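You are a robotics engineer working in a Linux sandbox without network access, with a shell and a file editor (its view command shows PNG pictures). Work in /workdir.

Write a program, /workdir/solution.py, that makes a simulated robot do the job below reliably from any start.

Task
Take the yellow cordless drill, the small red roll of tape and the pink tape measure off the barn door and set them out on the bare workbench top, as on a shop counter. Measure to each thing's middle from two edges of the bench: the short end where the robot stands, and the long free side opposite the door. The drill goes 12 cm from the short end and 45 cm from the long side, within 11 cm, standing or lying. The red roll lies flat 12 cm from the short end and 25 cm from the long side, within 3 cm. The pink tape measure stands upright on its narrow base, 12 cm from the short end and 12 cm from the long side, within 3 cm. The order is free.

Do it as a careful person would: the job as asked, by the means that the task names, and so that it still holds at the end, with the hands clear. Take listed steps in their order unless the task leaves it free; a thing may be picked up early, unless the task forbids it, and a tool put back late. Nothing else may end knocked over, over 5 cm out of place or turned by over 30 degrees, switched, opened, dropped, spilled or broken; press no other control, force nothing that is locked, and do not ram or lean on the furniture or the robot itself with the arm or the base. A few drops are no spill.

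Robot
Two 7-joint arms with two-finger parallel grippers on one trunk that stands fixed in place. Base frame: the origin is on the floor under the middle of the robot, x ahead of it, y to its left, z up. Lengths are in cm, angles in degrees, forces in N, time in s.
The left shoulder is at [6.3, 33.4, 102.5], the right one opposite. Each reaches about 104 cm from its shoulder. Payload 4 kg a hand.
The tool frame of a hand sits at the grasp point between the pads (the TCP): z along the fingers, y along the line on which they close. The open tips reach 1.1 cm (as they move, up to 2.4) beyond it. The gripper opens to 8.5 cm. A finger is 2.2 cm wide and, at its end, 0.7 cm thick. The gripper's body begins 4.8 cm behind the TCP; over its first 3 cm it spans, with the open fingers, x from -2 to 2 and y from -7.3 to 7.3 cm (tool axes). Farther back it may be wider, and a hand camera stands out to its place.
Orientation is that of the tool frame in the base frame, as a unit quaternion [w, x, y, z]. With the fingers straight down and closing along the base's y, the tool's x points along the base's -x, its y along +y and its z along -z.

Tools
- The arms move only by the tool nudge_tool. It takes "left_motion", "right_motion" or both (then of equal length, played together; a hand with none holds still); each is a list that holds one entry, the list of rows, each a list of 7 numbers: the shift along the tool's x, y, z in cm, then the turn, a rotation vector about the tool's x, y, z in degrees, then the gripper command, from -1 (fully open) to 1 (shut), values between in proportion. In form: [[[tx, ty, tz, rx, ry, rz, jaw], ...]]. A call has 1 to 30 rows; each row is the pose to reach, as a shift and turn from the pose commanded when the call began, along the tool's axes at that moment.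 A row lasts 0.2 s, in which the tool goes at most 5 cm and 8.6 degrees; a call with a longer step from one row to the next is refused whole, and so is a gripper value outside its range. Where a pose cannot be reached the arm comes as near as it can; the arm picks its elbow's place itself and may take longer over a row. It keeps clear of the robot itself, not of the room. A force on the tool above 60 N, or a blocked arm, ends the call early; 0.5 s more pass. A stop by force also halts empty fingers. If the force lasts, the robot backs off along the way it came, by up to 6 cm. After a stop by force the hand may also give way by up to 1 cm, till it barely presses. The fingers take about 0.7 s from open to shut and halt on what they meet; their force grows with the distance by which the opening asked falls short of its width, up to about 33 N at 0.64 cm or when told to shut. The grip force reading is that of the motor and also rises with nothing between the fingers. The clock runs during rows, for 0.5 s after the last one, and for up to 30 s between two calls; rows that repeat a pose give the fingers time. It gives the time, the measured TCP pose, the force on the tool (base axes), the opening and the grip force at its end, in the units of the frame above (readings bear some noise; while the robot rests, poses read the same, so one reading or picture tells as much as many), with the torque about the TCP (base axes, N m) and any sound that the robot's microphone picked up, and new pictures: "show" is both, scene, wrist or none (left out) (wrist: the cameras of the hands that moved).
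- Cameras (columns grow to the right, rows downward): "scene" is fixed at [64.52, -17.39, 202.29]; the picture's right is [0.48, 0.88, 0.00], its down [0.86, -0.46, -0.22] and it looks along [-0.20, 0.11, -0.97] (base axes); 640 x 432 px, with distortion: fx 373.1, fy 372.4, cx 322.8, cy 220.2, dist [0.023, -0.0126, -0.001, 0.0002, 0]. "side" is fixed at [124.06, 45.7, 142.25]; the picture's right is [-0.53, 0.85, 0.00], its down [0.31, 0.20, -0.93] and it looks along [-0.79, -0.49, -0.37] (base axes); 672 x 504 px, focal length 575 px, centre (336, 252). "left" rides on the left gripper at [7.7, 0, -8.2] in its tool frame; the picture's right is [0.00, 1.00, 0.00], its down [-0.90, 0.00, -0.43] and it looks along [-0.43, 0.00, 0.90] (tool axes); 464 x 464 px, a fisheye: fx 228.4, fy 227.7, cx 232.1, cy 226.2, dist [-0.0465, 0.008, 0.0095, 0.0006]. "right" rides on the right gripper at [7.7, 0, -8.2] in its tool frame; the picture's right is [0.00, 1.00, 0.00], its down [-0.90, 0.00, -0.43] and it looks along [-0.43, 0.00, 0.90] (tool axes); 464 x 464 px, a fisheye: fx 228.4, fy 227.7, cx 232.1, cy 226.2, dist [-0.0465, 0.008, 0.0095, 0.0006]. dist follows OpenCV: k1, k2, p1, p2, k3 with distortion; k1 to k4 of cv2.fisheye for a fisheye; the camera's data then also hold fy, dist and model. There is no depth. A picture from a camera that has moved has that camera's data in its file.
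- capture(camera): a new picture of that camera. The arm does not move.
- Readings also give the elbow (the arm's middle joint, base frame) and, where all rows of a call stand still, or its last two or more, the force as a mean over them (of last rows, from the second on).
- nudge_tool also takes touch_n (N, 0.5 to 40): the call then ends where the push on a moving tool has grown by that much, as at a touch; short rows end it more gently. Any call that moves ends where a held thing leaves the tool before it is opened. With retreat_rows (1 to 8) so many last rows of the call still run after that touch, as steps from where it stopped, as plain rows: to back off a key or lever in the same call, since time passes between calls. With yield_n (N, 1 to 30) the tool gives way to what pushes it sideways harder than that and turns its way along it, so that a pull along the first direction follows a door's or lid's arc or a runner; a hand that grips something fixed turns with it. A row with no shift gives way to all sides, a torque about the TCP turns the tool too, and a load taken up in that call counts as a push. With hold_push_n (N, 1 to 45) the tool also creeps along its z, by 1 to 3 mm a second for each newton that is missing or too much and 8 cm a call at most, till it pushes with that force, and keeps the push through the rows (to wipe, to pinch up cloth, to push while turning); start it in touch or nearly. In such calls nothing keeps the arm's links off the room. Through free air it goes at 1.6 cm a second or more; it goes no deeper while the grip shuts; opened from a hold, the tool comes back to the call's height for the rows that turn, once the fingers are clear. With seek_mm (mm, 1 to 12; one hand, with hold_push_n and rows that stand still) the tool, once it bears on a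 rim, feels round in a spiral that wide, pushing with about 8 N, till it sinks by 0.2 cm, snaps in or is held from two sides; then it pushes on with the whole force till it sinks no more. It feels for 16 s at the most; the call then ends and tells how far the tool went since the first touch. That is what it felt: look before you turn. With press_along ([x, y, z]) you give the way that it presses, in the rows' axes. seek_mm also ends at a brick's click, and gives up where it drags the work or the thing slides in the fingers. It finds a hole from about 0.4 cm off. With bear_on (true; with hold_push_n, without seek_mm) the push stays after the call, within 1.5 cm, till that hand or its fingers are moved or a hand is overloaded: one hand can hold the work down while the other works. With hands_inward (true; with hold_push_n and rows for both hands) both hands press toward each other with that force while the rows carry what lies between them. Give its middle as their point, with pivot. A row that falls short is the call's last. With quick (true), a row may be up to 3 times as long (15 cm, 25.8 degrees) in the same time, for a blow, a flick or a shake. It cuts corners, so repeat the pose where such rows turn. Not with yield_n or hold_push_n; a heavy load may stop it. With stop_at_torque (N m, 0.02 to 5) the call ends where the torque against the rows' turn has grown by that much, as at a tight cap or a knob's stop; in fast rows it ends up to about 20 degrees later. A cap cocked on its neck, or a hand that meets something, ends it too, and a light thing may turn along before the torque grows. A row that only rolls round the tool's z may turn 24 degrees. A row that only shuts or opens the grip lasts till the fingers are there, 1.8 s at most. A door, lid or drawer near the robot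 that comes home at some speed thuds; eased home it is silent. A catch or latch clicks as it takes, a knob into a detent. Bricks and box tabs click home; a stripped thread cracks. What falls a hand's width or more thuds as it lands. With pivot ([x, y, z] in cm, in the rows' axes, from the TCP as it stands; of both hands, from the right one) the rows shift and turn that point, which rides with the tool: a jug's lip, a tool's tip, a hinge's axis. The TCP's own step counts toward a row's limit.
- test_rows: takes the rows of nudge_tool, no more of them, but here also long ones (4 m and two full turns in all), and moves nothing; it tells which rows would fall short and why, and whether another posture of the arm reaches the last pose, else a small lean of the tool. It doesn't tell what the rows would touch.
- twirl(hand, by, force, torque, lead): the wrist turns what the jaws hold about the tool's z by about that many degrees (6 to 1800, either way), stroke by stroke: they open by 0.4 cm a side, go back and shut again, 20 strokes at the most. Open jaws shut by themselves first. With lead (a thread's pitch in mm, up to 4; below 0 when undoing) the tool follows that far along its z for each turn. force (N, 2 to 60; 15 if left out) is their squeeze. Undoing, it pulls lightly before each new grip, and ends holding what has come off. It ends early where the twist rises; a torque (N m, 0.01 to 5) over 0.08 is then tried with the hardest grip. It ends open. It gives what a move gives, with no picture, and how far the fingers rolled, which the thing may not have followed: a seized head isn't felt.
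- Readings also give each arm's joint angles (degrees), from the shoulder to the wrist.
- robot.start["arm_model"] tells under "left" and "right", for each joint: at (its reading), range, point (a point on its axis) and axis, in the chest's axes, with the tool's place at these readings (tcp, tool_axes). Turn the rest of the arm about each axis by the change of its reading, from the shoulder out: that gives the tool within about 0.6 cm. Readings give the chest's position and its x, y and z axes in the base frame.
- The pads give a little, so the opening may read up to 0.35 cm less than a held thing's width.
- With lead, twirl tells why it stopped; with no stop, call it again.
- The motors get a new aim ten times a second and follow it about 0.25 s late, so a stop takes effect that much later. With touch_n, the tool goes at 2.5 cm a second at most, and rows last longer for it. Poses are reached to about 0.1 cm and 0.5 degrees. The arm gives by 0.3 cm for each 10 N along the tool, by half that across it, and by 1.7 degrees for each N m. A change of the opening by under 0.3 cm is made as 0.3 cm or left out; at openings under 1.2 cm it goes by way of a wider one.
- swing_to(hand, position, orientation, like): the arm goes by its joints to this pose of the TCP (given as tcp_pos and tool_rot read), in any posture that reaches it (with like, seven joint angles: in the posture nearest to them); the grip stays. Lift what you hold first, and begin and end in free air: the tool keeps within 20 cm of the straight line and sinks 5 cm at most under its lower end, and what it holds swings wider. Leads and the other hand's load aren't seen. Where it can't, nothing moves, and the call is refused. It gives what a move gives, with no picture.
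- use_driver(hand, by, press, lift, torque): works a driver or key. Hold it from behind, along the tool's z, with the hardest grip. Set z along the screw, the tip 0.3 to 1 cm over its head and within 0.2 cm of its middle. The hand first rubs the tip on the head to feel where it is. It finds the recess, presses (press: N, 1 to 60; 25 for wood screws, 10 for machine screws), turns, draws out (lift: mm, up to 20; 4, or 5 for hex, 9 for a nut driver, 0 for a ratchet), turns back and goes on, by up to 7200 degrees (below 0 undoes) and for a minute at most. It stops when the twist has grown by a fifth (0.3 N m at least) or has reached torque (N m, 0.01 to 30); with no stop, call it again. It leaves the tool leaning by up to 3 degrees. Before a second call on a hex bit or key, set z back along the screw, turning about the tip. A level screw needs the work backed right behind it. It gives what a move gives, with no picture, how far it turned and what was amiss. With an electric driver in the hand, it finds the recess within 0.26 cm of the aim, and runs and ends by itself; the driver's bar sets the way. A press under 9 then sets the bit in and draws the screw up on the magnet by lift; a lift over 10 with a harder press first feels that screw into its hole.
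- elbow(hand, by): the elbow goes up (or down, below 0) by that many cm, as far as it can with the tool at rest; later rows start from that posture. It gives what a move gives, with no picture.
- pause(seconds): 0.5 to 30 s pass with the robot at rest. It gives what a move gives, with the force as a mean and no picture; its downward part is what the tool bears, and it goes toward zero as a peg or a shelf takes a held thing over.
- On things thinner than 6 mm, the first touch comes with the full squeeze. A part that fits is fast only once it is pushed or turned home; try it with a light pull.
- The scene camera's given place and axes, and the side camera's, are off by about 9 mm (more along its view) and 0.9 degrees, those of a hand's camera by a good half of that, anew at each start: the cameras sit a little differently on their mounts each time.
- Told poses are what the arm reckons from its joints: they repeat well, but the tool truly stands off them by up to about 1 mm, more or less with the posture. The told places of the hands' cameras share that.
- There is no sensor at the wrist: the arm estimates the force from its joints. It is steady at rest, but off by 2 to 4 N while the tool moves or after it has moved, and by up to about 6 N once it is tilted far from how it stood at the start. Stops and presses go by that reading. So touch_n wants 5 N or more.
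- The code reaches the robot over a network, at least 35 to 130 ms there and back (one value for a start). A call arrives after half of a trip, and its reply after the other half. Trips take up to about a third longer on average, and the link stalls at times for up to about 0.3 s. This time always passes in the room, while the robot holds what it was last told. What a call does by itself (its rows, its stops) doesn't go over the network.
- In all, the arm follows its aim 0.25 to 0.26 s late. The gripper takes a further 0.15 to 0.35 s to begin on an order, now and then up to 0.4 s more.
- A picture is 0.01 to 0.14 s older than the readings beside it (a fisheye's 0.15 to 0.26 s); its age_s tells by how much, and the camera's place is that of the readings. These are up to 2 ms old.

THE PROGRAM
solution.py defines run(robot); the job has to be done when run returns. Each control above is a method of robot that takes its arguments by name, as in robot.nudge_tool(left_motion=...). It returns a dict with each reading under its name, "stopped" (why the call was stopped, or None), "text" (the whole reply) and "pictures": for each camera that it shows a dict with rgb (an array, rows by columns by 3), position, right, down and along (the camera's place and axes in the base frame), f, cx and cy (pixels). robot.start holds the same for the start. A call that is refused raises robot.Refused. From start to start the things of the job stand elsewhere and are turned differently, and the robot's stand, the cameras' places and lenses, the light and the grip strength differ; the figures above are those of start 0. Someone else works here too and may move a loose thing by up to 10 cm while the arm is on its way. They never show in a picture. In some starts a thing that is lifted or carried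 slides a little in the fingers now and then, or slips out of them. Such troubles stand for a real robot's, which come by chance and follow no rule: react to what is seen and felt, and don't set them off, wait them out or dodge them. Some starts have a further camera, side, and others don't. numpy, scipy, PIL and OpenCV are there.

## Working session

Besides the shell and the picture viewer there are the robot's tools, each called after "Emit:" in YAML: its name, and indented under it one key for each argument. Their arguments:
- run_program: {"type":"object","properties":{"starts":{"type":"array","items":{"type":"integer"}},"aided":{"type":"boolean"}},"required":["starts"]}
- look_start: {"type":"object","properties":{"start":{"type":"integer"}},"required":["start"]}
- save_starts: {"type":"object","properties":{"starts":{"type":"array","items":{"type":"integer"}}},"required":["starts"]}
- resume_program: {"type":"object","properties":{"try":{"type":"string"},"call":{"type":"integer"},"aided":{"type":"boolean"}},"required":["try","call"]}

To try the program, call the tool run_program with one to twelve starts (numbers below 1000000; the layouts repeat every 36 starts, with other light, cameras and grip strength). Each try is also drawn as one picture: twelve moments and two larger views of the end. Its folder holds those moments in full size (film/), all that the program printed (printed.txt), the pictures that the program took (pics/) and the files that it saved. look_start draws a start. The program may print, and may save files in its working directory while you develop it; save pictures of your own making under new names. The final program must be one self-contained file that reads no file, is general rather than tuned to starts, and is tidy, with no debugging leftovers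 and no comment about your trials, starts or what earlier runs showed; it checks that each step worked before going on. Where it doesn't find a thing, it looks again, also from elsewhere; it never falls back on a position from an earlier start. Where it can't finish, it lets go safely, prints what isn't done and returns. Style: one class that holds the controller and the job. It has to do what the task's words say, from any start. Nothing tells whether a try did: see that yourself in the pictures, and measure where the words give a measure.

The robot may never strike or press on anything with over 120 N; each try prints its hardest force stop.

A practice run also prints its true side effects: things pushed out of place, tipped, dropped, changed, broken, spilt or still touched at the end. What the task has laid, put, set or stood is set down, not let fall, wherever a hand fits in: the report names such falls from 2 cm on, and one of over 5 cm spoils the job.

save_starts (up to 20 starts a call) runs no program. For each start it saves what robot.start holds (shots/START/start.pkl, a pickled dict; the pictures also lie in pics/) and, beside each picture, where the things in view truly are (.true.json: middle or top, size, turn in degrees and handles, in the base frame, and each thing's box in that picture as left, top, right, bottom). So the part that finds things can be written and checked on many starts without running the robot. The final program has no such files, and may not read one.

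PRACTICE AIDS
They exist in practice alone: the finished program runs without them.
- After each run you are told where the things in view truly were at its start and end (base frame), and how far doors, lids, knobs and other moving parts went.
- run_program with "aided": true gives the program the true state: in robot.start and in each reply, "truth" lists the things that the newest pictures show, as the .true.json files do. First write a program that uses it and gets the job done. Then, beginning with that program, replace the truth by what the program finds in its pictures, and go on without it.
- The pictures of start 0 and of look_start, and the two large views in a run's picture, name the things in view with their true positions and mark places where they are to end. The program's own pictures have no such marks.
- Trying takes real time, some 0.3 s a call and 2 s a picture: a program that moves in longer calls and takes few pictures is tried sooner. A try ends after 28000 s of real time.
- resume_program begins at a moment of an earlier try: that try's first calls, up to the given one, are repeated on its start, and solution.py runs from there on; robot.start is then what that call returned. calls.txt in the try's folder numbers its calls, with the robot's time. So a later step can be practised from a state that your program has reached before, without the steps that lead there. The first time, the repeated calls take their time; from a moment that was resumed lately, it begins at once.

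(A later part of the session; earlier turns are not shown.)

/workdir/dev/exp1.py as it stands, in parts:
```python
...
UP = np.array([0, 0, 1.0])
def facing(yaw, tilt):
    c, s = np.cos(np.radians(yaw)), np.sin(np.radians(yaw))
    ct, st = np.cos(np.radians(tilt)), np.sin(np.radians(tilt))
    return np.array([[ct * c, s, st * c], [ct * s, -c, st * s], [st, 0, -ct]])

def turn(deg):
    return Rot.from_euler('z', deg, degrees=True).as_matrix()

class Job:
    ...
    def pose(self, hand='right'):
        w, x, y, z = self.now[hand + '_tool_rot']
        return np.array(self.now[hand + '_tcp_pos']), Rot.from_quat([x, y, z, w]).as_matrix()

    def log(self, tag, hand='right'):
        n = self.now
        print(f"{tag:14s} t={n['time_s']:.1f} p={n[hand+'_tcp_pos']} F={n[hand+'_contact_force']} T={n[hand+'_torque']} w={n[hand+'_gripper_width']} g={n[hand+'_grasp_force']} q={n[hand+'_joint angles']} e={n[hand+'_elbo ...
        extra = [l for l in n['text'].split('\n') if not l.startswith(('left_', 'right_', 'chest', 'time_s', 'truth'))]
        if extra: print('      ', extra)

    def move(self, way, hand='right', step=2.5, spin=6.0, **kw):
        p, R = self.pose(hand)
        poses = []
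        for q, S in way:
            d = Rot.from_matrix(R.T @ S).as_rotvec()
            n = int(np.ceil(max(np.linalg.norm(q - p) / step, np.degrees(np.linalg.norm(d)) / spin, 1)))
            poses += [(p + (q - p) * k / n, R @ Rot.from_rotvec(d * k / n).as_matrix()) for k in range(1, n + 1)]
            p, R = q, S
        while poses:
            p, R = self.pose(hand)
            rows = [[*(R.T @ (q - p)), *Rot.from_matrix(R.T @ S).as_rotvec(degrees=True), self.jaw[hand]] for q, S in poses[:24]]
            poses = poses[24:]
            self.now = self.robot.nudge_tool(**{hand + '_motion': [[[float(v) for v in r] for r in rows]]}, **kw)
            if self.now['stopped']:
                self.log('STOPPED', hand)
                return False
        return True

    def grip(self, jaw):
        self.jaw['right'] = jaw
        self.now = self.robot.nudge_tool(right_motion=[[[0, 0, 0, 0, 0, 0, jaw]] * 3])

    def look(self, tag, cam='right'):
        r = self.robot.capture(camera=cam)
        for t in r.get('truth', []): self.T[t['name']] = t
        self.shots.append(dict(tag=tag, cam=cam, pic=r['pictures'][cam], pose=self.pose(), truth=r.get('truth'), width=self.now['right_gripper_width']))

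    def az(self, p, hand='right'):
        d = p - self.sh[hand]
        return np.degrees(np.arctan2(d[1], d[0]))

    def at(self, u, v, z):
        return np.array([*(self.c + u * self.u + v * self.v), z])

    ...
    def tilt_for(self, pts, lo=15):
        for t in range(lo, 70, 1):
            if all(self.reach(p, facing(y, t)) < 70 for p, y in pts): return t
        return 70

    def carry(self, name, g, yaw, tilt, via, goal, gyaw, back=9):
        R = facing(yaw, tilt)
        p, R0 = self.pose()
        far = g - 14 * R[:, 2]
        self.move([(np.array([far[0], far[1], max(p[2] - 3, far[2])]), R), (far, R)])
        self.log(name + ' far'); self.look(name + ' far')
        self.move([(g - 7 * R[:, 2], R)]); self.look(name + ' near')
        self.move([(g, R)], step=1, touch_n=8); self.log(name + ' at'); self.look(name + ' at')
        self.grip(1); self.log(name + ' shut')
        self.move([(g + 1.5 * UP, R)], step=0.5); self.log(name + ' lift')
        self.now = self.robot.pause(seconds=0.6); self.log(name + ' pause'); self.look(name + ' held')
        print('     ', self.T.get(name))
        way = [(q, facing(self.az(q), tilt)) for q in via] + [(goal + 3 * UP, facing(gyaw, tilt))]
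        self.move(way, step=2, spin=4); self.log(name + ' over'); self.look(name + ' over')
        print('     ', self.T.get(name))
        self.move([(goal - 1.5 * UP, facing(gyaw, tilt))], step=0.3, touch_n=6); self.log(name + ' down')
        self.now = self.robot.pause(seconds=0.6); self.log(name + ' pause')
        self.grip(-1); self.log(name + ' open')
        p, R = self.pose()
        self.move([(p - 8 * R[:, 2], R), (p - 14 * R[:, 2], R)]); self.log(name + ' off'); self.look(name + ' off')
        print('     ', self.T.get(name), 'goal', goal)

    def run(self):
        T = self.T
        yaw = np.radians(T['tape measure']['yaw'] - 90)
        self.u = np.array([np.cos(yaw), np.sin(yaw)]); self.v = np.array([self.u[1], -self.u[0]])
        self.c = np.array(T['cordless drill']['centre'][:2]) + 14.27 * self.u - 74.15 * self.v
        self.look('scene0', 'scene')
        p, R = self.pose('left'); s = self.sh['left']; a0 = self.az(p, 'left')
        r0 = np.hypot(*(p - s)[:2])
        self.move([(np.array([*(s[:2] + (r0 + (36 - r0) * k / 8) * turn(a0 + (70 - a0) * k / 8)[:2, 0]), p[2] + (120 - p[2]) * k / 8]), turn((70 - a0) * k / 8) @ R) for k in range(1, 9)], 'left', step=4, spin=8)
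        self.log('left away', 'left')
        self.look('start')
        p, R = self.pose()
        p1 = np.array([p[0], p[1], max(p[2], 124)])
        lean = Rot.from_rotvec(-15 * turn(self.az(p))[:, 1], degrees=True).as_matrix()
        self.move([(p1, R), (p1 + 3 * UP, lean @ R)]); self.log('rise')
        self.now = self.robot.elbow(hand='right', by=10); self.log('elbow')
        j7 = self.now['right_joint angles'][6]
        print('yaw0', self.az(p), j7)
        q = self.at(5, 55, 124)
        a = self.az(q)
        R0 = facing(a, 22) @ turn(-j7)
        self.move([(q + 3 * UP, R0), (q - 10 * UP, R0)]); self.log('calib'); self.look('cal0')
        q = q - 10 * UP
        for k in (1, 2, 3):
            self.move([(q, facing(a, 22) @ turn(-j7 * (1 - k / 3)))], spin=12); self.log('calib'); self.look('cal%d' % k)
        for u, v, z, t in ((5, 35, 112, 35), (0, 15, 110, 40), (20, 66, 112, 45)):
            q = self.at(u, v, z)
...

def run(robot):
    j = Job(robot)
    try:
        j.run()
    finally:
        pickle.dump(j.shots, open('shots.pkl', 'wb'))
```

View /workdir/tmp/a.png

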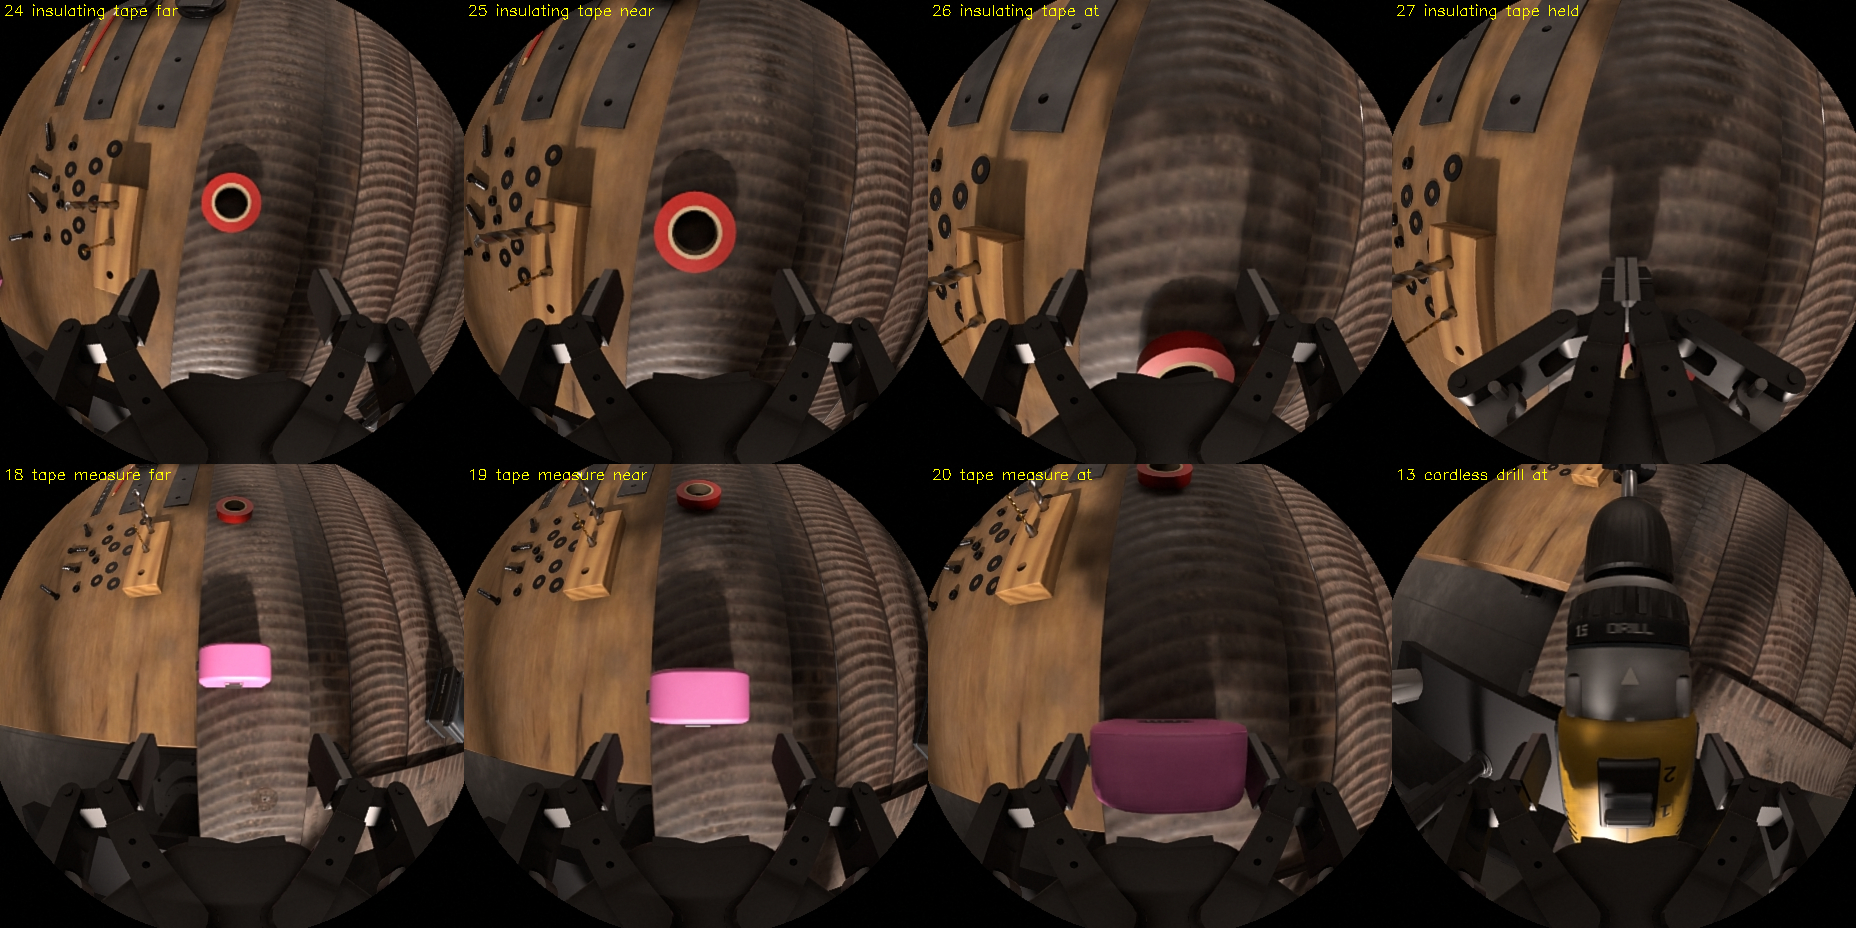

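```bash
cd /workdir; python3 - <<'E'
s=open('dev/exp1.py').read()
a=s.index("    def carry("); b=s.index("    def run(self):")
s=s[:a]+'''    def aim(self, name):
        t = self.T[name]; g = np.array(t['centre'])
        if name == 'cordless drill':
            yaw = t['yaw'] - 90; g[2] += 7.6
            return g + 1.3 * turn(yaw)[:, 0], yaw
        if name == 'tape measure':
            yaw = (t['yaw'] - self.az(g)) % 180 - 90 + self.az(g)
            return g + 0.5 * UP, yaw
        return g + 1.0 * UP, self.az(g)

    def carry(self, name, via, goal):
        for attempt in range(4):
            g, yaw = self.aim(name)
            if abs(self.T[name]['tilt'] - (90 if name == 'cordless drill' else 0)) > 15 and not (name == 'insulating tape' and self.T[name]['tilt'] > 165):
                print('FALLEN', self.T[name]); return
            gyaw = self.az(goal)
            tilt = self.tilt_for([(g + 2 * UP, yaw), (goal + 3 * UP, gyaw)], 18)
            print(name, 'tilt', tilt)
            R = facing(yaw, tilt)
            p, R0 = self.pose()
            far = g - 14 * R[:, 2]
            self.move([(np.array([far[0], far[1], max(p[2] - 3, far[2])]), R), (far, R)])
            moved = False
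            for d in (14, 7, 0):
                if d < 14: self.move([(g - d * R[:, 2], R)], step=1.5, touch_n=8)
                self.look(name + ' %d' % d)
                if np.linalg.norm(self.aim(name)[0] - g) > 0.3:
                    print('MOVED at', d, g, self.T[name]); moved = True
                    break
            if moved:
                self.move([(far, R)]); continue
            self.log(name + ' at')
            self.grip(1); self.log(name + ' shut')
            zt = g[2] + 1.5 + max(0, 90.4 - self.T[name]['foot_top_z'][0] - (4.5 if name == 'cordless drill' else 0))
            ok = self.move([(np.array([g[0], g[1], zt]), R)], step=0.5); self.log(name + ' lift')
            if ok:
                self.look(name + ' held'); print('     ', self.T.get(name))
                pts = [np.array([*q[:2], zt]) for q in via if np.linalg.norm(q[:2] - goal[:2]) < np.linalg.norm(g[:2] - goal[:2])]
                way = [(q, facing(self.az(q), tilt)) for q in pts] + [(goal + 3 * UP, facing(gyaw, tilt))]
                ok = self.move(way, step=2, spin=4); self.log(name + ' over')
            self.look(name + ' over'); print('     ', self.T.get(name))
            if ok:
                self.move([(goal - 2.5 * UP, facing(gyaw, tilt))], step=0.3, touch_n=12 if name == 'cordless drill' else 6); self.log(name + ' down')
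            else:
                self.now = self.robot.pause(seconds=1.5); self.look('slip scene', 'scene'); print('SLIP', self.T.get(name))
            self.grip(-1)
            p, R = self.pose()
            self.move([(p - 8 * R[:, 2], R), (p - 14 * R[:, 2], R)]); self.look(name + ' off')
            print('     ', self.T.get(name), 'goal', goal)
            if ok: return

'''+s[b:]
a=s.index("        q = self.at(5, 55, 124)"); b=s.index("def run(robot)")
s=s[:a]+'''        q = self.at(4, 55, 125)
        a = self.az(q)
        R0 = facing(a, 30) @ turn(-j7)
        q2 = self.at(10, 40, 110); a = self.az(q2)
        self.move([(q, R0), (q2, facing(a, 25) @ turn(-j7))]); self.log('calib'); self.look('cal0')
        for k in (1, 2, 3):
            self.move([(q2, facing(a, 25) @ turn(-j7 * (1 - k / 3)))], spin=12); self.look('cal%d' % k)
        for u, v, z, t in ((4, 16, 106, 40), (22, 42, 110, 50)):
            q = self.at(u, v, z)
            self.move([(q, facing(self.az(q), t))]); self.log('survey'); self.look('survey')
        self.look('scene1', 'scene')
        q = self.at(0, 60, 126)
        self.move([(self.at(4, 45, 123), facing(self.az(q), 35)), (q, facing(self.az(q), 22))]); self.log('above'); self.look('above')
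        self.carry('cordless drill', [self.at(-8, 82, 114.5), self.at(6, 104, 114.5)], self.at(6, 104, 111.7))
        self.look('scene2', 'scene')
        names = sorted(('insulating tape', 'tape measure'), key=lambda n: np.linalg.norm(T[n]['centre'] - self.sh['right']))
        for n in names:
            goal = self.at(12, 12, 90) if n == 'tape measure' else self.at(12, 25, 87.9)
            p, R = self.pose()
            q = self.at(15, 60, 112)
            self.move([(np.array([p[0], p[1], max(p[2], 106)]), R), (q + (max(p[2], 112) - 112) * UP, facing(self.az(q), 35))])
            self.carry(n, [self.at(15, 66, 0), self.at(14, 52, 0)], goal)
        p, R = self.pose()
        q = self.at(5, 65, 124)
        self.move([(np.array([p[0], p[1], 106]), R), (q, facing(self.az(q), 25))])
        self.look('scene3', 'scene')
        self.carry('cordless drill', [self.at(7, 88, 114.5), self.at(10, 50, 114.5)], self.at(12, 45, 108.6))
        self.look('scene4', 'scene')

'''+s[b:]
s=s.replace("not l.startswith(('left_', 'right_', 'chest', 'time_s', 'truth'))","not l.startswith(('left_', 'right_', 'chest', 'time_s', 'truth', 'right joints', 'stopped in'))")
s=s.replace("        self.now = self.robot.elbow(hand='right', by=10); self.log('elbow')\n","        self.now = self.robot.elbow(hand='right', by=6); self.log('elbow')\n")
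s=s.replace("            self.now = self.robot.nudge_tool(**{hand + '_motion': [[[float(v) for v in r] for r in rows]]}, **kw)\n","            self.now = self.robot.nudge_tool(**{hand + '_motion': [[[float(v) for v in r] for r in rows]]}, **kw)\n            if 'reach' in self.now['text']: self.log('REACH', hand)\n")
open('dev/exp2.py','w').write(s)
E
cp dev/exp2.py solution.py
```

```text
(no output)
```

Emit:
run_program:
  starts: [1,2,6,7,12,17,21,22]
  aided: true

```text
start 1: the program crashed; ended at 162 s after 100 calls; force stops 0; side effects: tape tipped; drill was dropped, not set down; cordless drill was let fall 7 cm into its place; picture: runs/005_start1/film.png
truly, at the start (base frame, cm): cordless drill middle [7.5, -55.8, 105.4], turned 67.0 degrees; workbench top top [116.3, -101.5, 86.0], turned 45.0 degrees; insulating tape middle [38.8, -80.3, 91.3], turned -15.0 degrees; tape measure middle [54.3, -86.7, 93.9], turned 45.0 degrees; drill gear slider middle [7.2, -55.6, 116.2], slid to 0.0 (shut 0.0, open 1.2); drill clutch collar middle [14.2, -58.6, 112.6], turned to 0.0 degrees (shut 0.0, open 240.0); drill chuck middle [17.7, -60.1, 112.6], turned to -0.0 degrees (shut 0.0, open 360.0); chuck sleeve middle [17.8, -60.2, 112.6], turned to 0.0 degrees (shut 0.0, open 180.0); drill direction switch middle [8.1, -55.5, 108.9], slid to 0.5 (shut -0.5, open 0.5); drill trigger middle [9.1, -56.5, 106.7], slid to -0.0 (shut 0.0, open 0.9); 35 mm Forstner bit middle [21.8, -61.8, 112.6], turned 67.0 degrees; black battery pack release key middle [12.5, -57.9, 95.3], turned to -0.0 degrees (shut 0.0, open 9.0); black battery pack middle [8.3, -56.1, 93.0], turned 67.0 degrees
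truly, at the end (base frame, cm): cordless drill middle [31.1, -64.7, 93.2], turned 168.0 degrees; workbench top top [116.3, -101.5, 86.0], turned 45.0 degrees; insulating tape middle [60.8, -39.6, 86.9], turned 36.0 degrees; tape measure middle [52.5, -58.9, 87.9], turned 60.0 degrees; black battery pack middle [22.6, -73.6, 94.7], turned 168.0 degrees; drill trigger middle [33.2, -65.1, 92.7], slid to -0.0 (shut 0.0, open 0.9); black battery pack release key middle [27.2, -75.4, 93.6], turned to -0.0 degrees (shut 0.0, open 9.0); drill gear slider middle [38.8, -57.2, 91.8], slid to 0.0 (shut 0.0, open 1.2); drill clutch collar middle [41.2, -65.3, 90.9], turned to 0.0 degrees (shut 0.0, open 240.0); drill chuck middle [43.6, -68.1, 90.2], turned to 0.0 degrees (shut 0.0, open 360.0); chuck sleeve middle [43.7, -68.2, 90.2], turned to 0.0 degrees (shut 0.0, open 180.0); 35 mm Forstner bit middle [46.5, -71.4, 89.4], turned 168.0 degrees; 3/8 inch twist bit middle [59.9, -74.1, 93.3], turned 45.0 degrees; 1/8 inch pilot bit middle [56.6, -70.7, 91.5], turned 45.0 degrees
truly, parts that move: drill gear slider slides from 0 (shut) to 12 (open) mm: 0 at the start, 0 to 0 on the way, 0 at the end; drill clutch collar turns from 0 (shut) to 240 (open) degrees: 0 at the start, 0 to 0 on the way, 0 at the end; drill chuck turns from 0 (shut) to 360 (open) degrees: -0 at the start, -0 to -0 on the way, 0 at the end; chuck sleeve turns from 0 (shut) to 180 (open) degrees: 0 at the start, 0 to 0 on the way, 0 at the end; drill direction switch slides from -5 (shut) to 5 (open) mm: 5 at the start, -5 to 5 on the way, -5 at the end; drill trigger slides from 0 (shut) to 9 (open) mm: -0 at the start, -0 to -0 on the way, -0 at the end; black battery pack release key turns from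 0 (shut) to 9 (open) degrees: -0 at the start, -0 to -0 on the way, -0 at the end
-2.7, -0.9, -0.7] T=[0.01, -0.28, 0.14] w=0.0 g=21.9 q=[-17.2, -1.4, 31.7, 94.8, 0.3, 68.7, 1.2] e=[5.21, -33.38, 144.61] stop=stopped in row 23 (right hand): the held thing left the tool; the commanded pose is now the measured one
       ['heard: thud, click, click']
      {'name': 'cordless drill', 'centre': [31.2, -64.7, 93.3], 'size': [6.8, 21.0, 11.7], 'yaw': 165.0, 'tilt': 102, 'foot_top_z': [87.4, 99.2], 'handles': [[27.2, -65.4, 94.2]]}
SLIP {'name': 'cordless drill', 'centre': [31.1, -64.7, 93.2], 'size': [6.8, 21.0, 11.7], 'yaw': 168.0, 'tilt': 101, 'foot_top_z': [87.4, 99.0], 'handles': [[27.1, -65.4, 94.1]]}
      {'name': 'cordless drill', 'centre': [31.1, -64.7, 93.2], 'size': [6.8, 21.0, 11.7], 'yaw': 168.0, 'tilt': 101, 'foot_top_z': [87.4, 99.0], 'handles': [[27.1, -65.4, 94.1]]} goal [ 46.68785781 -53.76353247 108.6       ]
cordless drill tilt 18
REACH          t=162.4 p=[30.28, -66.24, 123.96] F=[-1.7, -0.9, -0.6] T=[0.18, -0.06, -0.02] w=8.53 g=0.0 q=[-86.1, 26.7, -45.6, 44.9, 0.9, 117.5, 97.3] e=[6.49, -51.49, 140.31] stop=None
       ['right hand out of reach, approached as far as the arm can: row 18 (row 18: joint 6 at its end (1 is at the shoulder); short by 0.5 cm and 7.0 degrees)']
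Traceback (most recent call last):
  File "solution.py", line 178, in run
    j.run()
    ~~~~~^^
  File "solution.py", line 172, in run
    self.carry('cordless drill', [self.at(7, 88, 114.5), self.at(10, 50, 114.5)], self.at(12, 45, 108.6))
    ~~~~~~~~~~^^^^^^^^^^^^^^^^^^^^^^^^^^^^^^^^^^^^^^^^^^^^^^^^^^^^^^^^^^^^^^^^^^^^^^^^^^^^^^^^^^^^^^^^^^^
  File "solution.py", line 98, in carry
    self.move([(np.array([far[0], far[1], max(p[2] - 3, far[2])]), R), (far, R)])
    ~~~~~~~~~^^^^^^^^^^^^^^^^^^^^^^^^^^^^^^^^^^^^^^^^^^^^^^^^^^^^^^^^^^^^^^^^^^^^
  File "solution.py", line 46, in move
    self.now = self.robot.nudge_tool(**{hand + '_motion': [[[float(v) for v in r] for r in rows]]}, **kw)
               ~~~~~~~~~~~~~~~~~~~~~^^^^^^^^^^^^^^^^^^^^^^^^^^^^^^^^^^^^^^^^^^^^^^^^^^^^^^^^^^^^^^^^^^^^^
Refused: row 1 steps farther than a row can; nothing moved

start 2: the program crashed; ended at 79 s after 49 calls; force stops 0; side effects: insulating tape is still touched; picture: runs/005_start2/film.png
truly, at the start (base frame, cm): cordless drill middle [39.8, -44.1, 105.4], turned 112.0 degrees; insulating tape middle [66.5, -39.7, 91.3], turned -152.0 degrees; tape measure middle [79.8, -36.1, 93.9], turned 90.0 degrees; drill gear slider middle [39.4, -44.2, 116.2], slid to 0.0 (shut 0.0, open 1.2); drill direction switch middle [40.0, -43.5, 108.9], slid to 0.5 (shut -0.5, open 0.5); drill clutch collar middle [46.5, -41.4, 112.6], turned to 0.0 degrees (shut 0.0, open 240.0); drill trigger middle [41.4, -43.5, 106.7], slid to -0.0 (shut 0.0, open 0.9); drill chuck middle [50.1, -39.9, 112.6], turned to -0.0 degrees (shut 0.0, open 360.0); chuck sleeve middle [50.2, -39.9, 112.6], turned to 0.0 degrees (shut 0.0, open 180.0); 35 mm Forstner bit middle [54.2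, -38.3, 112.6], turned 112.0 degrees; black battery pack release key middle [44.8, -42.1, 95.3], turned to -0.0 degrees (shut 0.0, open 9.0); black battery pack middle [40.5, -43.8, 93.0], turned 112.0 degrees
truly, at the end (base frame, cm): cordless drill middle [58.4, -72.6, 104.1], turned 53.0 degrees; insulating tape middle [66.5, -2.2, 90.1], turned -115.0 degrees; tape measure middle [79.8, -36.1, 93.9], turned 90.0 degrees; hex bolt middle [81.2, 1.8, 88.8], turned 107.0 degrees; hex nut middle [81.8, -3.8, 86.4], turned 90.0 degrees; flat washer middle [82.8, -8.6, 86.1], turned 101.0 degrees; flat washer middle [81.2, -12.9, 86.1], turned 90.0 degrees; flat washer middle [85.3, -11.4, 86.1], turned 112.0 degrees; hex bolt middle [87.7, -0.2, 86.6], turned 161.0 degrees; hex nut middle [88.1, -6.8, 86.4], turned 113.0 degrees; hex nut middle [90.6, -5.1, 86.4], turned 136.0 degrees; 1/8 inch pilot bit middle [85.0, -20.0, 91.5], turned 90.0 degrees; bit stand middle [85.0, -20.0, 87.7], turned -180.0 degrees; flat washer middle [89.1, -14.3, 86.1], turned 123.0 degrees; flat washer middle [91.1, -10.4, 86.1], turned 134.0 degrees; hex bolt middle [92.9, -0.2, 86.6], turned -7.0 degrees
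truly, parts that move: drill gear slider slides from 0 (shut) to 12 (open) mm: 0 at the start, 0 to 0 on the way, 0 at the end; drill direction switch slides from -5 (shut) to 5 (open) mm: 5 at the start, 5 to 5 on the way, 5 at the end; drill clutch collar turns from 0 (shut) to 240 (open) degrees: 0 at the start, 0 to 0 on the way, 0 at the end; drill trigger slides from 0 (shut) to 9 (open) mm: -0 at the start, -0 to -0 on the way, -0 at the end; drill chuck turns from 0 (shut) to 360 (open) degrees: -0 at the start, -0 to -0 on the way, 0 at the end; chuck sleeve turns from 0 (shut) to 180 (open) degrees: 0 at the start, 0 to 0 on the way, 0 at the end; black battery pack release key turns from 0 (shut) to 9 (open) degrees: -0 at the start, -0 to -0 on the way, -0 at the end
changed by as much as was asked; the commanded pose now lies on the row's line, as far along as the tool got
      {'name': 'cordless drill', 'centre': [58.4, -72.6, 104.1], 'size': [6.8, 21.0, 11.7], 'yaw': 53.0, 'tilt': 90, 'foot_top_z': [93.5, 114.6], 'handles': [[56.6, -71.2, 100.5]]} goal [ 60.07 -73.95 111.7 ]
insulating tape tilt 18
insulating tape at t=70.7 p=[66.56, -39.69, 92.29] F=[0.0, -1.2, 1.6] T=[0.18, 0.02, 0.13] w=8.51 g=0.1 q=[142.0, -44.4, 126.9, 85.7, 47.2, 53.1, -32.2] e=[29.91, -49.72, 132.94] stop=None
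insulating tape shut t=72.8 p=[66.61, -39.61, 92.51] F=[0.1, 0.6, 4.4] T=[0.13, 0.12, -0.07] w=6.16 g=23.7 q=[142.0, -44.2, 126.8, 85.7, 47.1, 53.0, -32.6] e=[29.79, -49.6, 132.99] stop=None
insulating tape lift t=74.0 p=[66.44, -39.82, 93.59] F=[0.9, -1.5, -0.4] T=[0.34, 0.09, -0.03] w=6.16 g=23.4 q=[141.3, -43.6, 125.7, 85.0, 46.3, 54.5, -31.3] e=[29.3, -49.73, 133.31] stop=None
      {'name': 'insulating tape', 'centre': [66.4, -39.8, 92.4], 'size': [6.2, 6.2, 1.9], 'yaw': -151.0, 'tilt': 0, 'foot_top_z': [91.5, 93.4]}
REACH          t=79.2 p=[66.57, -2.19, 91.66] F=[2.4, 0.3, 1.4] T=[-0.13, 0.09, -0.01] w=6.11 g=22.5 q=[175.3, -70.0, 91.5, 69.5, 82.0, 81.4, -39.0] e=[45.3, -34.99, 117.5] stop=None
       ['right hand out of reach, approached as far as the arm can: row 22 (row 22: joint 1 at its end (1 is at the shoulder); short by 1.5 cm and 1.0 degrees)']
Traceback (most recent call last):
  File "solution.py", line 178, in run
    j.run()
    ~~~~~^^
  File "solution.py", line 167, in run
    self.carry(n, [self.at(15, 66, 0), self.at(14, 52, 0)], goal)
    ~~~~~~~~~~^^^^^^^^^^^^^^^^^^^^^^^^^^^^^^^^^^^^^^^^^^^^^^^^^^^
  File "solution.py", line 116, in carry
    ok = self.move(way, step=2, spin=4); self.log(name + ' over')
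  File "solution.py", line 46, in move
    self.now = self.robot.nudge_tool(**{hand + '_motion': [[[float(v) for v in r] for r in rows]]}, **kw)
               ~~~~~~~~~~~~~~~~~~~~~^^^^^^^^^^^^^^^^^^^^^^^^^^^^^^^^^^^^^^^^^^^^^^^^^^^^^^^^^^^^^^^^^^^^^
Refused: row 1 steps farther than a row can; nothing moved

start 6: the program crashed; ended at 76 s after 48 calls; force stops 0; side effects: insulating tape is still touched; picture: runs/005_start6/film.png
truly, at the start (base frame, cm): cordless drill middle [29.7, -28.7, 105.4], turned 108.0 degrees; insulating tape middle [49.3, -20.5, 91.3], turned 150.0 degrees; tape measure middle [92.0, -23.8, 93.9], turned 90.0 degrees; drill chuck middle [40.2, -25.2, 112.6], turned to -0.0 degrees (shut 0.0, open 360.0); chuck sleeve middle [40.3, -25.2, 112.6], turned to 0.0 degrees (shut 0.0, open 180.0); drill clutch collar middle [36.6, -26.4, 112.6], turned to 0.0 degrees (shut 0.0, open 240.0); 35 mm Forstner bit middle [44.4, -23.9, 112.6], turned 108.0 degrees; drill gear slider middle [29.3, -28.8, 116.2], slid to 0.0 (shut 0.0, open 1.2); drill direction switch middle [29.9, -28.1, 108.9], slid to 0.5 (shut -0.5, open 0.5); drill trigger middle [31.3, -28.2, 106.7], slid to -0.0 (shut 0.0, open 0.9); black battery pack release key middle [34.8, -27.0, 95.3], turned to -0.0 degrees (shut 0.0, open 9.0); black battery pack middle [30.5, -28.4, 93.0], turned 108.0 degrees
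truly, at the end (base frame, cm): cordless drill middle [48.6, -57.5, 104.1], turned 60.0 degrees; insulating tape middle [57.5, 1.1, 91.7], turned 167.0 degrees; tape measure middle [92.0, -23.8, 93.9], turned 90.0 degrees; flat washer middle [71.2, 2.1, 86.1], turned 90.0 degrees; flat washer middle [72.8, 6.4, 86.1], turned 101.0 degrees; hex nut middle [71.8, 11.2, 86.4], turned 90.0 degrees; 1/8 inch pilot bit middle [75.0, -5.0, 91.5], turned 90.0 degrees; flat washer middle [75.3, 3.6, 86.1], turned 112.0 degrees; bit stand middle [75.0, -5.0, 87.7], turned -180.0 degrees; hex bolt middle [71.2, 16.8, 88.8], turned 107.0 degrees; flat washer middle [79.1, 0.7, 86.1], turned 123.0 degrees; hex nut middle [78.1, 8.2, 86.4], turned 113.0 degrees; 3/8 inch twist bit middle [79.8, -5.0, 93.3], turned 90.0 degrees; flat washer middle [81.1, 4.6, 86.1], turned 134.0 degrees; hex bolt middle [77.6, 14.8, 86.6], turned 161.0 degrees; hex nut middle [80.6, 9.9, 86.4], turned 136.0 degrees
truly, parts that move: drill chuck turns from 0 (shut) to 360 (open) degrees: -0 at the start, -0 to -0 on the way, -0 at the end; chuck sleeve turns from 0 (shut) to 180 (open) degrees: 0 at the start, 0 to 0 on the way, 0 at the end; drill clutch collar turns from 0 (shut) to 240 (open) degrees: 0 at the start, 0 to 0 on the way, 0 at the end; drill gear slider slides from 0 (shut) to 12 (open) mm: 0 at the start, 0 to 0 on the way, 0 at the end; drill direction switch slides from -5 (shut) to 5 (open) mm: 5 at the start, 5 to 5 on the way, 5 at the end; drill trigger slides from 0 (shut) to 9 (open) mm: -0 at the start, -0 to -0 on the way, -0 at the end; black battery pack release key turns from 0 (shut) to 9 (open) degrees: -0 at the start, -0 to -0 on the way, -0 at the end
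changed by as much as was asked; the commanded pose now lies on the row's line, as far along as the tool got
      {'name': 'cordless drill', 'centre': [48.6, -57.5, 104.1], 'size': [6.8, 21.0, 11.7], 'yaw': 60.0, 'tilt': 90, 'foot_top_z': [93.5, 114.6], 'handles': [[46.6, -56.4, 100.5]]} goal [ 49.97 -58.55 111.7 ]
insulating tape tilt 18
insulating tape at t=68.2 p=[49.33, -20.56, 92.31] F=[1.1, 0.2, 0.0] T=[-0.06, 0.14, 0.03] w=8.51 g=0.0 q=[148.3, -26.3, 120.1, 116.8, 42.1, 37.3, -36.3] e=[22.19, -41.29, 140.4] stop=None
insulating tape shut t=70.1 p=[49.31, -20.51, 92.55] F=[0.0, -1.3, 6.1] T=[0.06, 0.26, -0.03] w=6.0 g=37.7 q=[148.2, -26.0, 119.9, 116.8, 41.9, 37.5, -36.3] e=[21.99, -41.22, 140.51] stop=None
insulating tape lift t=71.2 p=[49.27, -20.55, 93.59] F=[0.9, 0.6, 0.9] T=[-0.18, 0.12, -0.06] w=6.0 g=37.2 q=[146.4, -25.7, 117.6, 115.4, 39.8, 39.8, -34.3] e=[21.61, -41.59, 140.6] stop=None
      {'name': 'insulating tape', 'centre': [49.3, -20.5, 92.4], 'size': [6.2, 6.2, 1.9], 'yaw': 151.0, 'tilt': 0, 'foot_top_z': [91.4, 93.4]}
REACH          t=75.7 p=[57.52, 1.1, 92.83] F=[-0.5, 0.2, -0.2] T=[-0.11, -0.12, 0.02] w=6.0 g=37.9 q=[175.5, -63.6, 93.3, 83.4, 76.3, 77.7, -46.3] e=[43.39, -34.82, 121.8] stop=None
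       ['right hand out of reach, approached as far as the arm can: row 18 (row 18: joint 1 at its end (1 is at the shoulder); short by 2.0 cm and 1.0 degrees)']
Traceback (most recent call last):
  File "solution.py", line 178, in run
    j.run()
    ~~~~~^^
  File "solution.py", line 167, in run
    self.carry(n, [self.at(15, 66, 0), self.at(14, 52, 0)], goal)
    ~~~~~~~~~~^^^^^^^^^^^^^^^^^^^^^^^^^^^^^^^^^^^^^^^^^^^^^^^^^^^
  File "solution.py", line 116, in carry
    ok = self.move(way, step=2, spin=4); self.log(name + ' over')
  File "solution.py", line 46, in move
    self.now = self.robot.nudge_tool(**{hand + '_motion': [[[float(v) for v in r] for r in rows]]}, **kw)
               ~~~~~~~~~~~~~~~~~~~~~^^^^^^^^^^^^^^^^^^^^^^^^^^^^^^^^^^^^^^^^^^^^^^^^^^^^^^^^^^^^^^^^^^^^^
Refused: row 1 steps farther than a row can; nothing moved

start 7: the program ran to its end; ended at 202 s after 121 calls; force stops 0; side effects: drill was dropped, not set down; cordless drill was let fall 9 cm into its place; picture: runs/005_start7/film.png
truly, at the start (base frame, cm): cordless drill middle [4.0, -52.2, 105.4], turned 67.0 degrees; workbench top top [112.8, -98.0, 86.0], turned 45.0 degrees; insulating tape middle [27.1, -68.0, 91.3], turned -171.0 degrees; tape measure middle [47.1, -90.9, 93.9], turned 45.0 degrees; drill clutch collar middle [10.7, -55.1, 112.6], turned to 0.0 degrees (shut 0.0, open 240.0); drill chuck middle [14.2, -56.6, 112.6], turned to -0.0 degrees (shut 0.0, open 360.0); chuck sleeve middle [14.3, -56.6, 112.6], turned to 0.0 degrees (shut 0.0, open 180.0); drill gear slider middle [3.6, -52.1, 116.2], slid to 0.0 (shut 0.0, open 1.2); 35 mm Forstner bit middle [18.3, -58.3, 112.6], turned 67.0 degrees; drill direction switch middle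 [4.6, -51.9, 108.9], slid to 0.5 (shut -0.5, open 0.5); drill trigger middle [5.6, -52.9, 106.7], slid to -0.0 (shut 0.0, open 0.9); black battery pack release key middle [8.9, -54.3, 95.3], turned to -0.0 degrees (shut 0.0, open 9.0); black battery pack middle [4.7, -52.6, 93.0], turned 67.0 degrees
truly, at the end (base frame, cm): cordless drill middle [25.1, -62.2, 93.8], turned 106.0 degrees; workbench top top [112.8, -98.0, 86.0], turned 45.0 degrees; insulating tape middle [57.2, -35.9, 86.9], turned -113.0 degrees; tape measure middle [66.5, -26.8, 89.5], turned 96.0 degrees; drill gear slider middle [33.9, -56.0, 94.2], slid to 0.0 (shut 0.0, open 1.2); drill clutch collar middle [35.1, -64.3, 93.4], turned to 0.0 degrees (shut 0.0, open 240.0); drill trigger middle [27.1, -62.9, 93.7], slid to -0.0 (shut 0.0, open 0.9); drill chuck middle [37.2, -67.5, 93.0], turned to -0.0 degrees (shut 0.0, open 360.0); chuck sleeve middle [37.3, -67.6, 93.0], turned to 0.0 degrees (shut 0.0, open 180.0); 35 mm Forstner bit middle [39.6, -71.2, 92.6], turned 106.0 degrees; 1/8 inch pilot bit middle [53.0, -67.2, 91.5], turned 45.0 degrees; 3/8 inch twist bit middle [56.4, -70.6, 93.3], turned 45.0 degrees; flat washer middle [55.4, -59.5, 86.1], turned 45.0 degrees; bit stand middle [53.0, -67.2, 87.7], turned 135.0 degrees; flat washer middle [59.5, -57.6, 86.1], turned 56.0 degrees; hex nut middle [62.2, -53.5, 86.4], turned 45.0 degrees
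truly, parts that move: drill clutch collar turns from 0 (shut) to 240 (open) degrees: 0 at the start, 0 to 0 on the way, 0 at the end; drill chuck turns from 0 (shut) to 360 (open) degrees: -0 at the start, -0 to -0 on the way, -0 at the end; chuck sleeve turns from 0 (shut) to 180 (open) degrees: 0 at the start, 0 to 0 on the way, 0 at the end; drill gear slider slides from 0 (shut) to 12 (open) mm: 0 at the start, 0 to 0 on the way, 0 at the end; drill direction switch slides from -5 (shut) to 5 (open) mm: 5 at the start, 5 to 5 on the way, 5 at the end; drill trigger slides from 0 (shut) to 9 (open) mm: -0 at the start, -0 to -0 on the way, -0 at the end; black battery pack release key turns from 0 (shut) to 9 (open) degrees: -0 at the start, -0 to -0 on the way, -0 at the end
he measured one
       ['heard: thud']
cordless drill over t=168.1 p=[29.45, -59.85, 112.96] F=[-1.4, -0.2, -0.3] T=[-0.02, -0.19, 0.12] w=1.06 g=1.7 q=[44.7, 25.1, 129.5, 102.5, -30.8, 79.3, 40.2] e=[20.09, -21.31, 140.43] stop=stopped in row 23 (right hand): the held thing left the tool; the commanded pose is now the measured one
       ['heard: thud']
      {'name': 'cordless drill', 'centre': [25.1, -62.2, 93.8], 'size': [6.8, 21.0, 11.7], 'yaw': 106.0, 'tilt': 96, 'foot_top_z': [89.6, 98.1], 'handles': [[20.9, -62.2, 94.0]]}
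SLIP {'name': 'cordless drill', 'centre': [25.1, -62.2, 93.8], 'size': [6.8, 21.0, 11.7], 'yaw': 106.0, 'tilt': 96, 'foot_top_z': [89.6, 98.1], 'handles': [[20.9, -62.2, 94.0]]}
      {'name': 'cordless drill', 'centre': [25.1, -62.2, 93.8], 'size': [6.8, 21.0, 11.7], 'yaw': 106.0, 'tilt': 96, 'foot_top_z': [89.6, 98.1], 'handles': [[20.9, -62.2, 94.0]]} goal [ 43.18785781 -50.16353247 108.6       ]
cordless drill tilt 18
cordless drill at t=184.8 p=[26.33, -61.81, 101.37] F=[-0.9, -0.2, 0.6] T=[-0.06, -0.08, 0.14] w=8.48 g=0.1 q=[64.4, -8.3, 133.0, 109.8, -13.1, 63.6, 90.8] e=[4.99, -38.81, 144.21] stop=None
cordless drill shut t=187.1 p=[26.3, -61.82, 101.37] F=[-0.8, 0.0, 0.7] T=[-0.08, -0.06, 0.13] w=0.0 g=14.6 q=[64.4, -8.3, 133.0, 109.8, -13.1, 63.6, 90.8] e=[5.01, -38.7, 144.19] stop=None
cordless drill lift t=188.4 p=[26.37, -61.87, 102.96] F=[-0.1, -1.9, -0.6] T=[0.38, -0.15, -0.05] w=0.0 g=15.0 q=[63.3, -7.1, 132.3, 107.6, -13.6, 66.7, 90.7] e=[5.32, -38.01, 144.3] stop=None
      {'name': 'cordless drill', 'centre': [25.1, -62.2, 93.8], 'size': [6.8, 21.0, 11.7], 'yaw': 106.0, 'tilt': 96, 'foot_top_z': [89.6, 98.1], 'handles': [[20.9, -62.2, 94.0]]}
cordless drill over t=192.7 p=[43.24, -50.18, 111.61] F=[-0.8, 0.0, 0.7] T=[-0.1, -0.16, -0.07] w=0.0 g=15.3 q=[67.3, 9.5, 106.3, 97.7, -14.2, 67.8, 17.1] e=[10.21, -26.5, 143.9] stop=None
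      {'name': 'cordless drill', 'centre': [25.1, -62.2, 93.8], 'size': [6.8, 21.0, 11.7], 'yaw': 106.0, 'tilt': 96, 'foot_top_z': [89.6, 98.1], 'handles': [[20.9, -62.2, 94.0]]}
cordless drill down t=197.2 p=[43.17, -50.15, 106.09] F=[-1.7, 0.4, -0.1] T=[-0.03, -0.18, 0.28] w=0.0 g=14.9 q=[60.4, 7.9, 96.4, 106.7, -13.4, 57.0, 15.9] e=[10.31, -27.98, 144.11] stop=None
      {'name': 'cordless drill', 'centre': [25.1, -62.2, 93.8], 'size': [6.8, 21.0, 11.7], 'yaw': 106.0, 'tilt': 96, 'foot_top_z': [89.6, 98.1], 'handles': [[20.9, -62.2, 94.0]]} goal [ 43.18785781 -50.16353247 108.6       ]

start 12: the program crashed; ended at 80 s after 51 calls; force stops 0; side effects: insulating tape is still touched; picture: runs/005_start12/film.png
truly, at the start (base frame, cm): cordless drill middle [39.8, -39.1, 105.4], turned 112.0 degrees; insulating tape middle [57.3, -27.9, 91.3], turned 75.0 degrees; tape measure middle [81.6, -36.2, 93.9], turned 90.0 degrees; drill gear slider middle [39.4, -39.2, 116.2], slid to 0.0 (shut 0.0, open 1.2); drill direction switch middle [40.0, -38.5, 108.9], slid to 0.5 (shut -0.5, open 0.5); drill clutch collar middle [46.5, -36.4, 112.6], turned to 0.0 degrees (shut 0.0, open 240.0); drill trigger middle [41.4, -38.5, 106.7], slid to -0.0 (shut 0.0, open 0.9); drill chuck middle [50.1, -34.9, 112.6], turned to -0.0 degrees (shut 0.0, open 360.0); chuck sleeve middle [50.2, -34.9, 112.6], turned to 0.0 degrees (shut 0.0, open 180.0); 35 mm Forstner bit middle [54.2, -33.3, 112.6], turned 112.0 degrees; black battery pack release key middle [44.8, -37.1, 95.3], turned to -0.0 degrees (shut 0.0, open 9.0); black battery pack middle [40.5, -38.8, 93.0], turned 112.0 degrees
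truly, at the end (base frame, cm): cordless drill middle [58.9, -68.2, 104.1], turned 56.0 degrees; insulating tape middle [67.1, -2.5, 90.9], turned 95.0 degrees; tape measure middle [81.6, -36.2, 93.9], turned 90.0 degrees; hex nut middle [81.8, 1.2, 86.4], turned 90.0 degrees; flat washer middle [81.2, -7.9, 86.1], turned 90.0 degrees; flat washer middle [82.8, -3.6, 86.1], turned 101.0 degrees; hex bolt middle [81.2, 6.8, 88.8], turned 107.0 degrees; flat washer middle [85.3, -6.4, 86.1], turned 112.0 degrees; hex nut middle [88.1, -1.8, 86.4], turned 113.0 degrees; 1/8 inch pilot bit middle [85.0, -15.0, 91.5], turned 90.0 degrees; hex bolt middle [87.7, 4.8, 86.6], turned 161.0 degrees; bit stand middle [85.0, -15.0, 87.7], turned -180.0 degrees; flat washer middle [89.1, -9.3, 86.1], turned 123.0 degrees; hex nut middle [90.6, -0.1, 86.4], turned 136.0 degrees; flat washer middle [91.1, -5.4, 86.1], turned 134.0 degrees; 3/8 inch twist bit middle [89.8, -15.0, 93.3], turned 90.0 degrees
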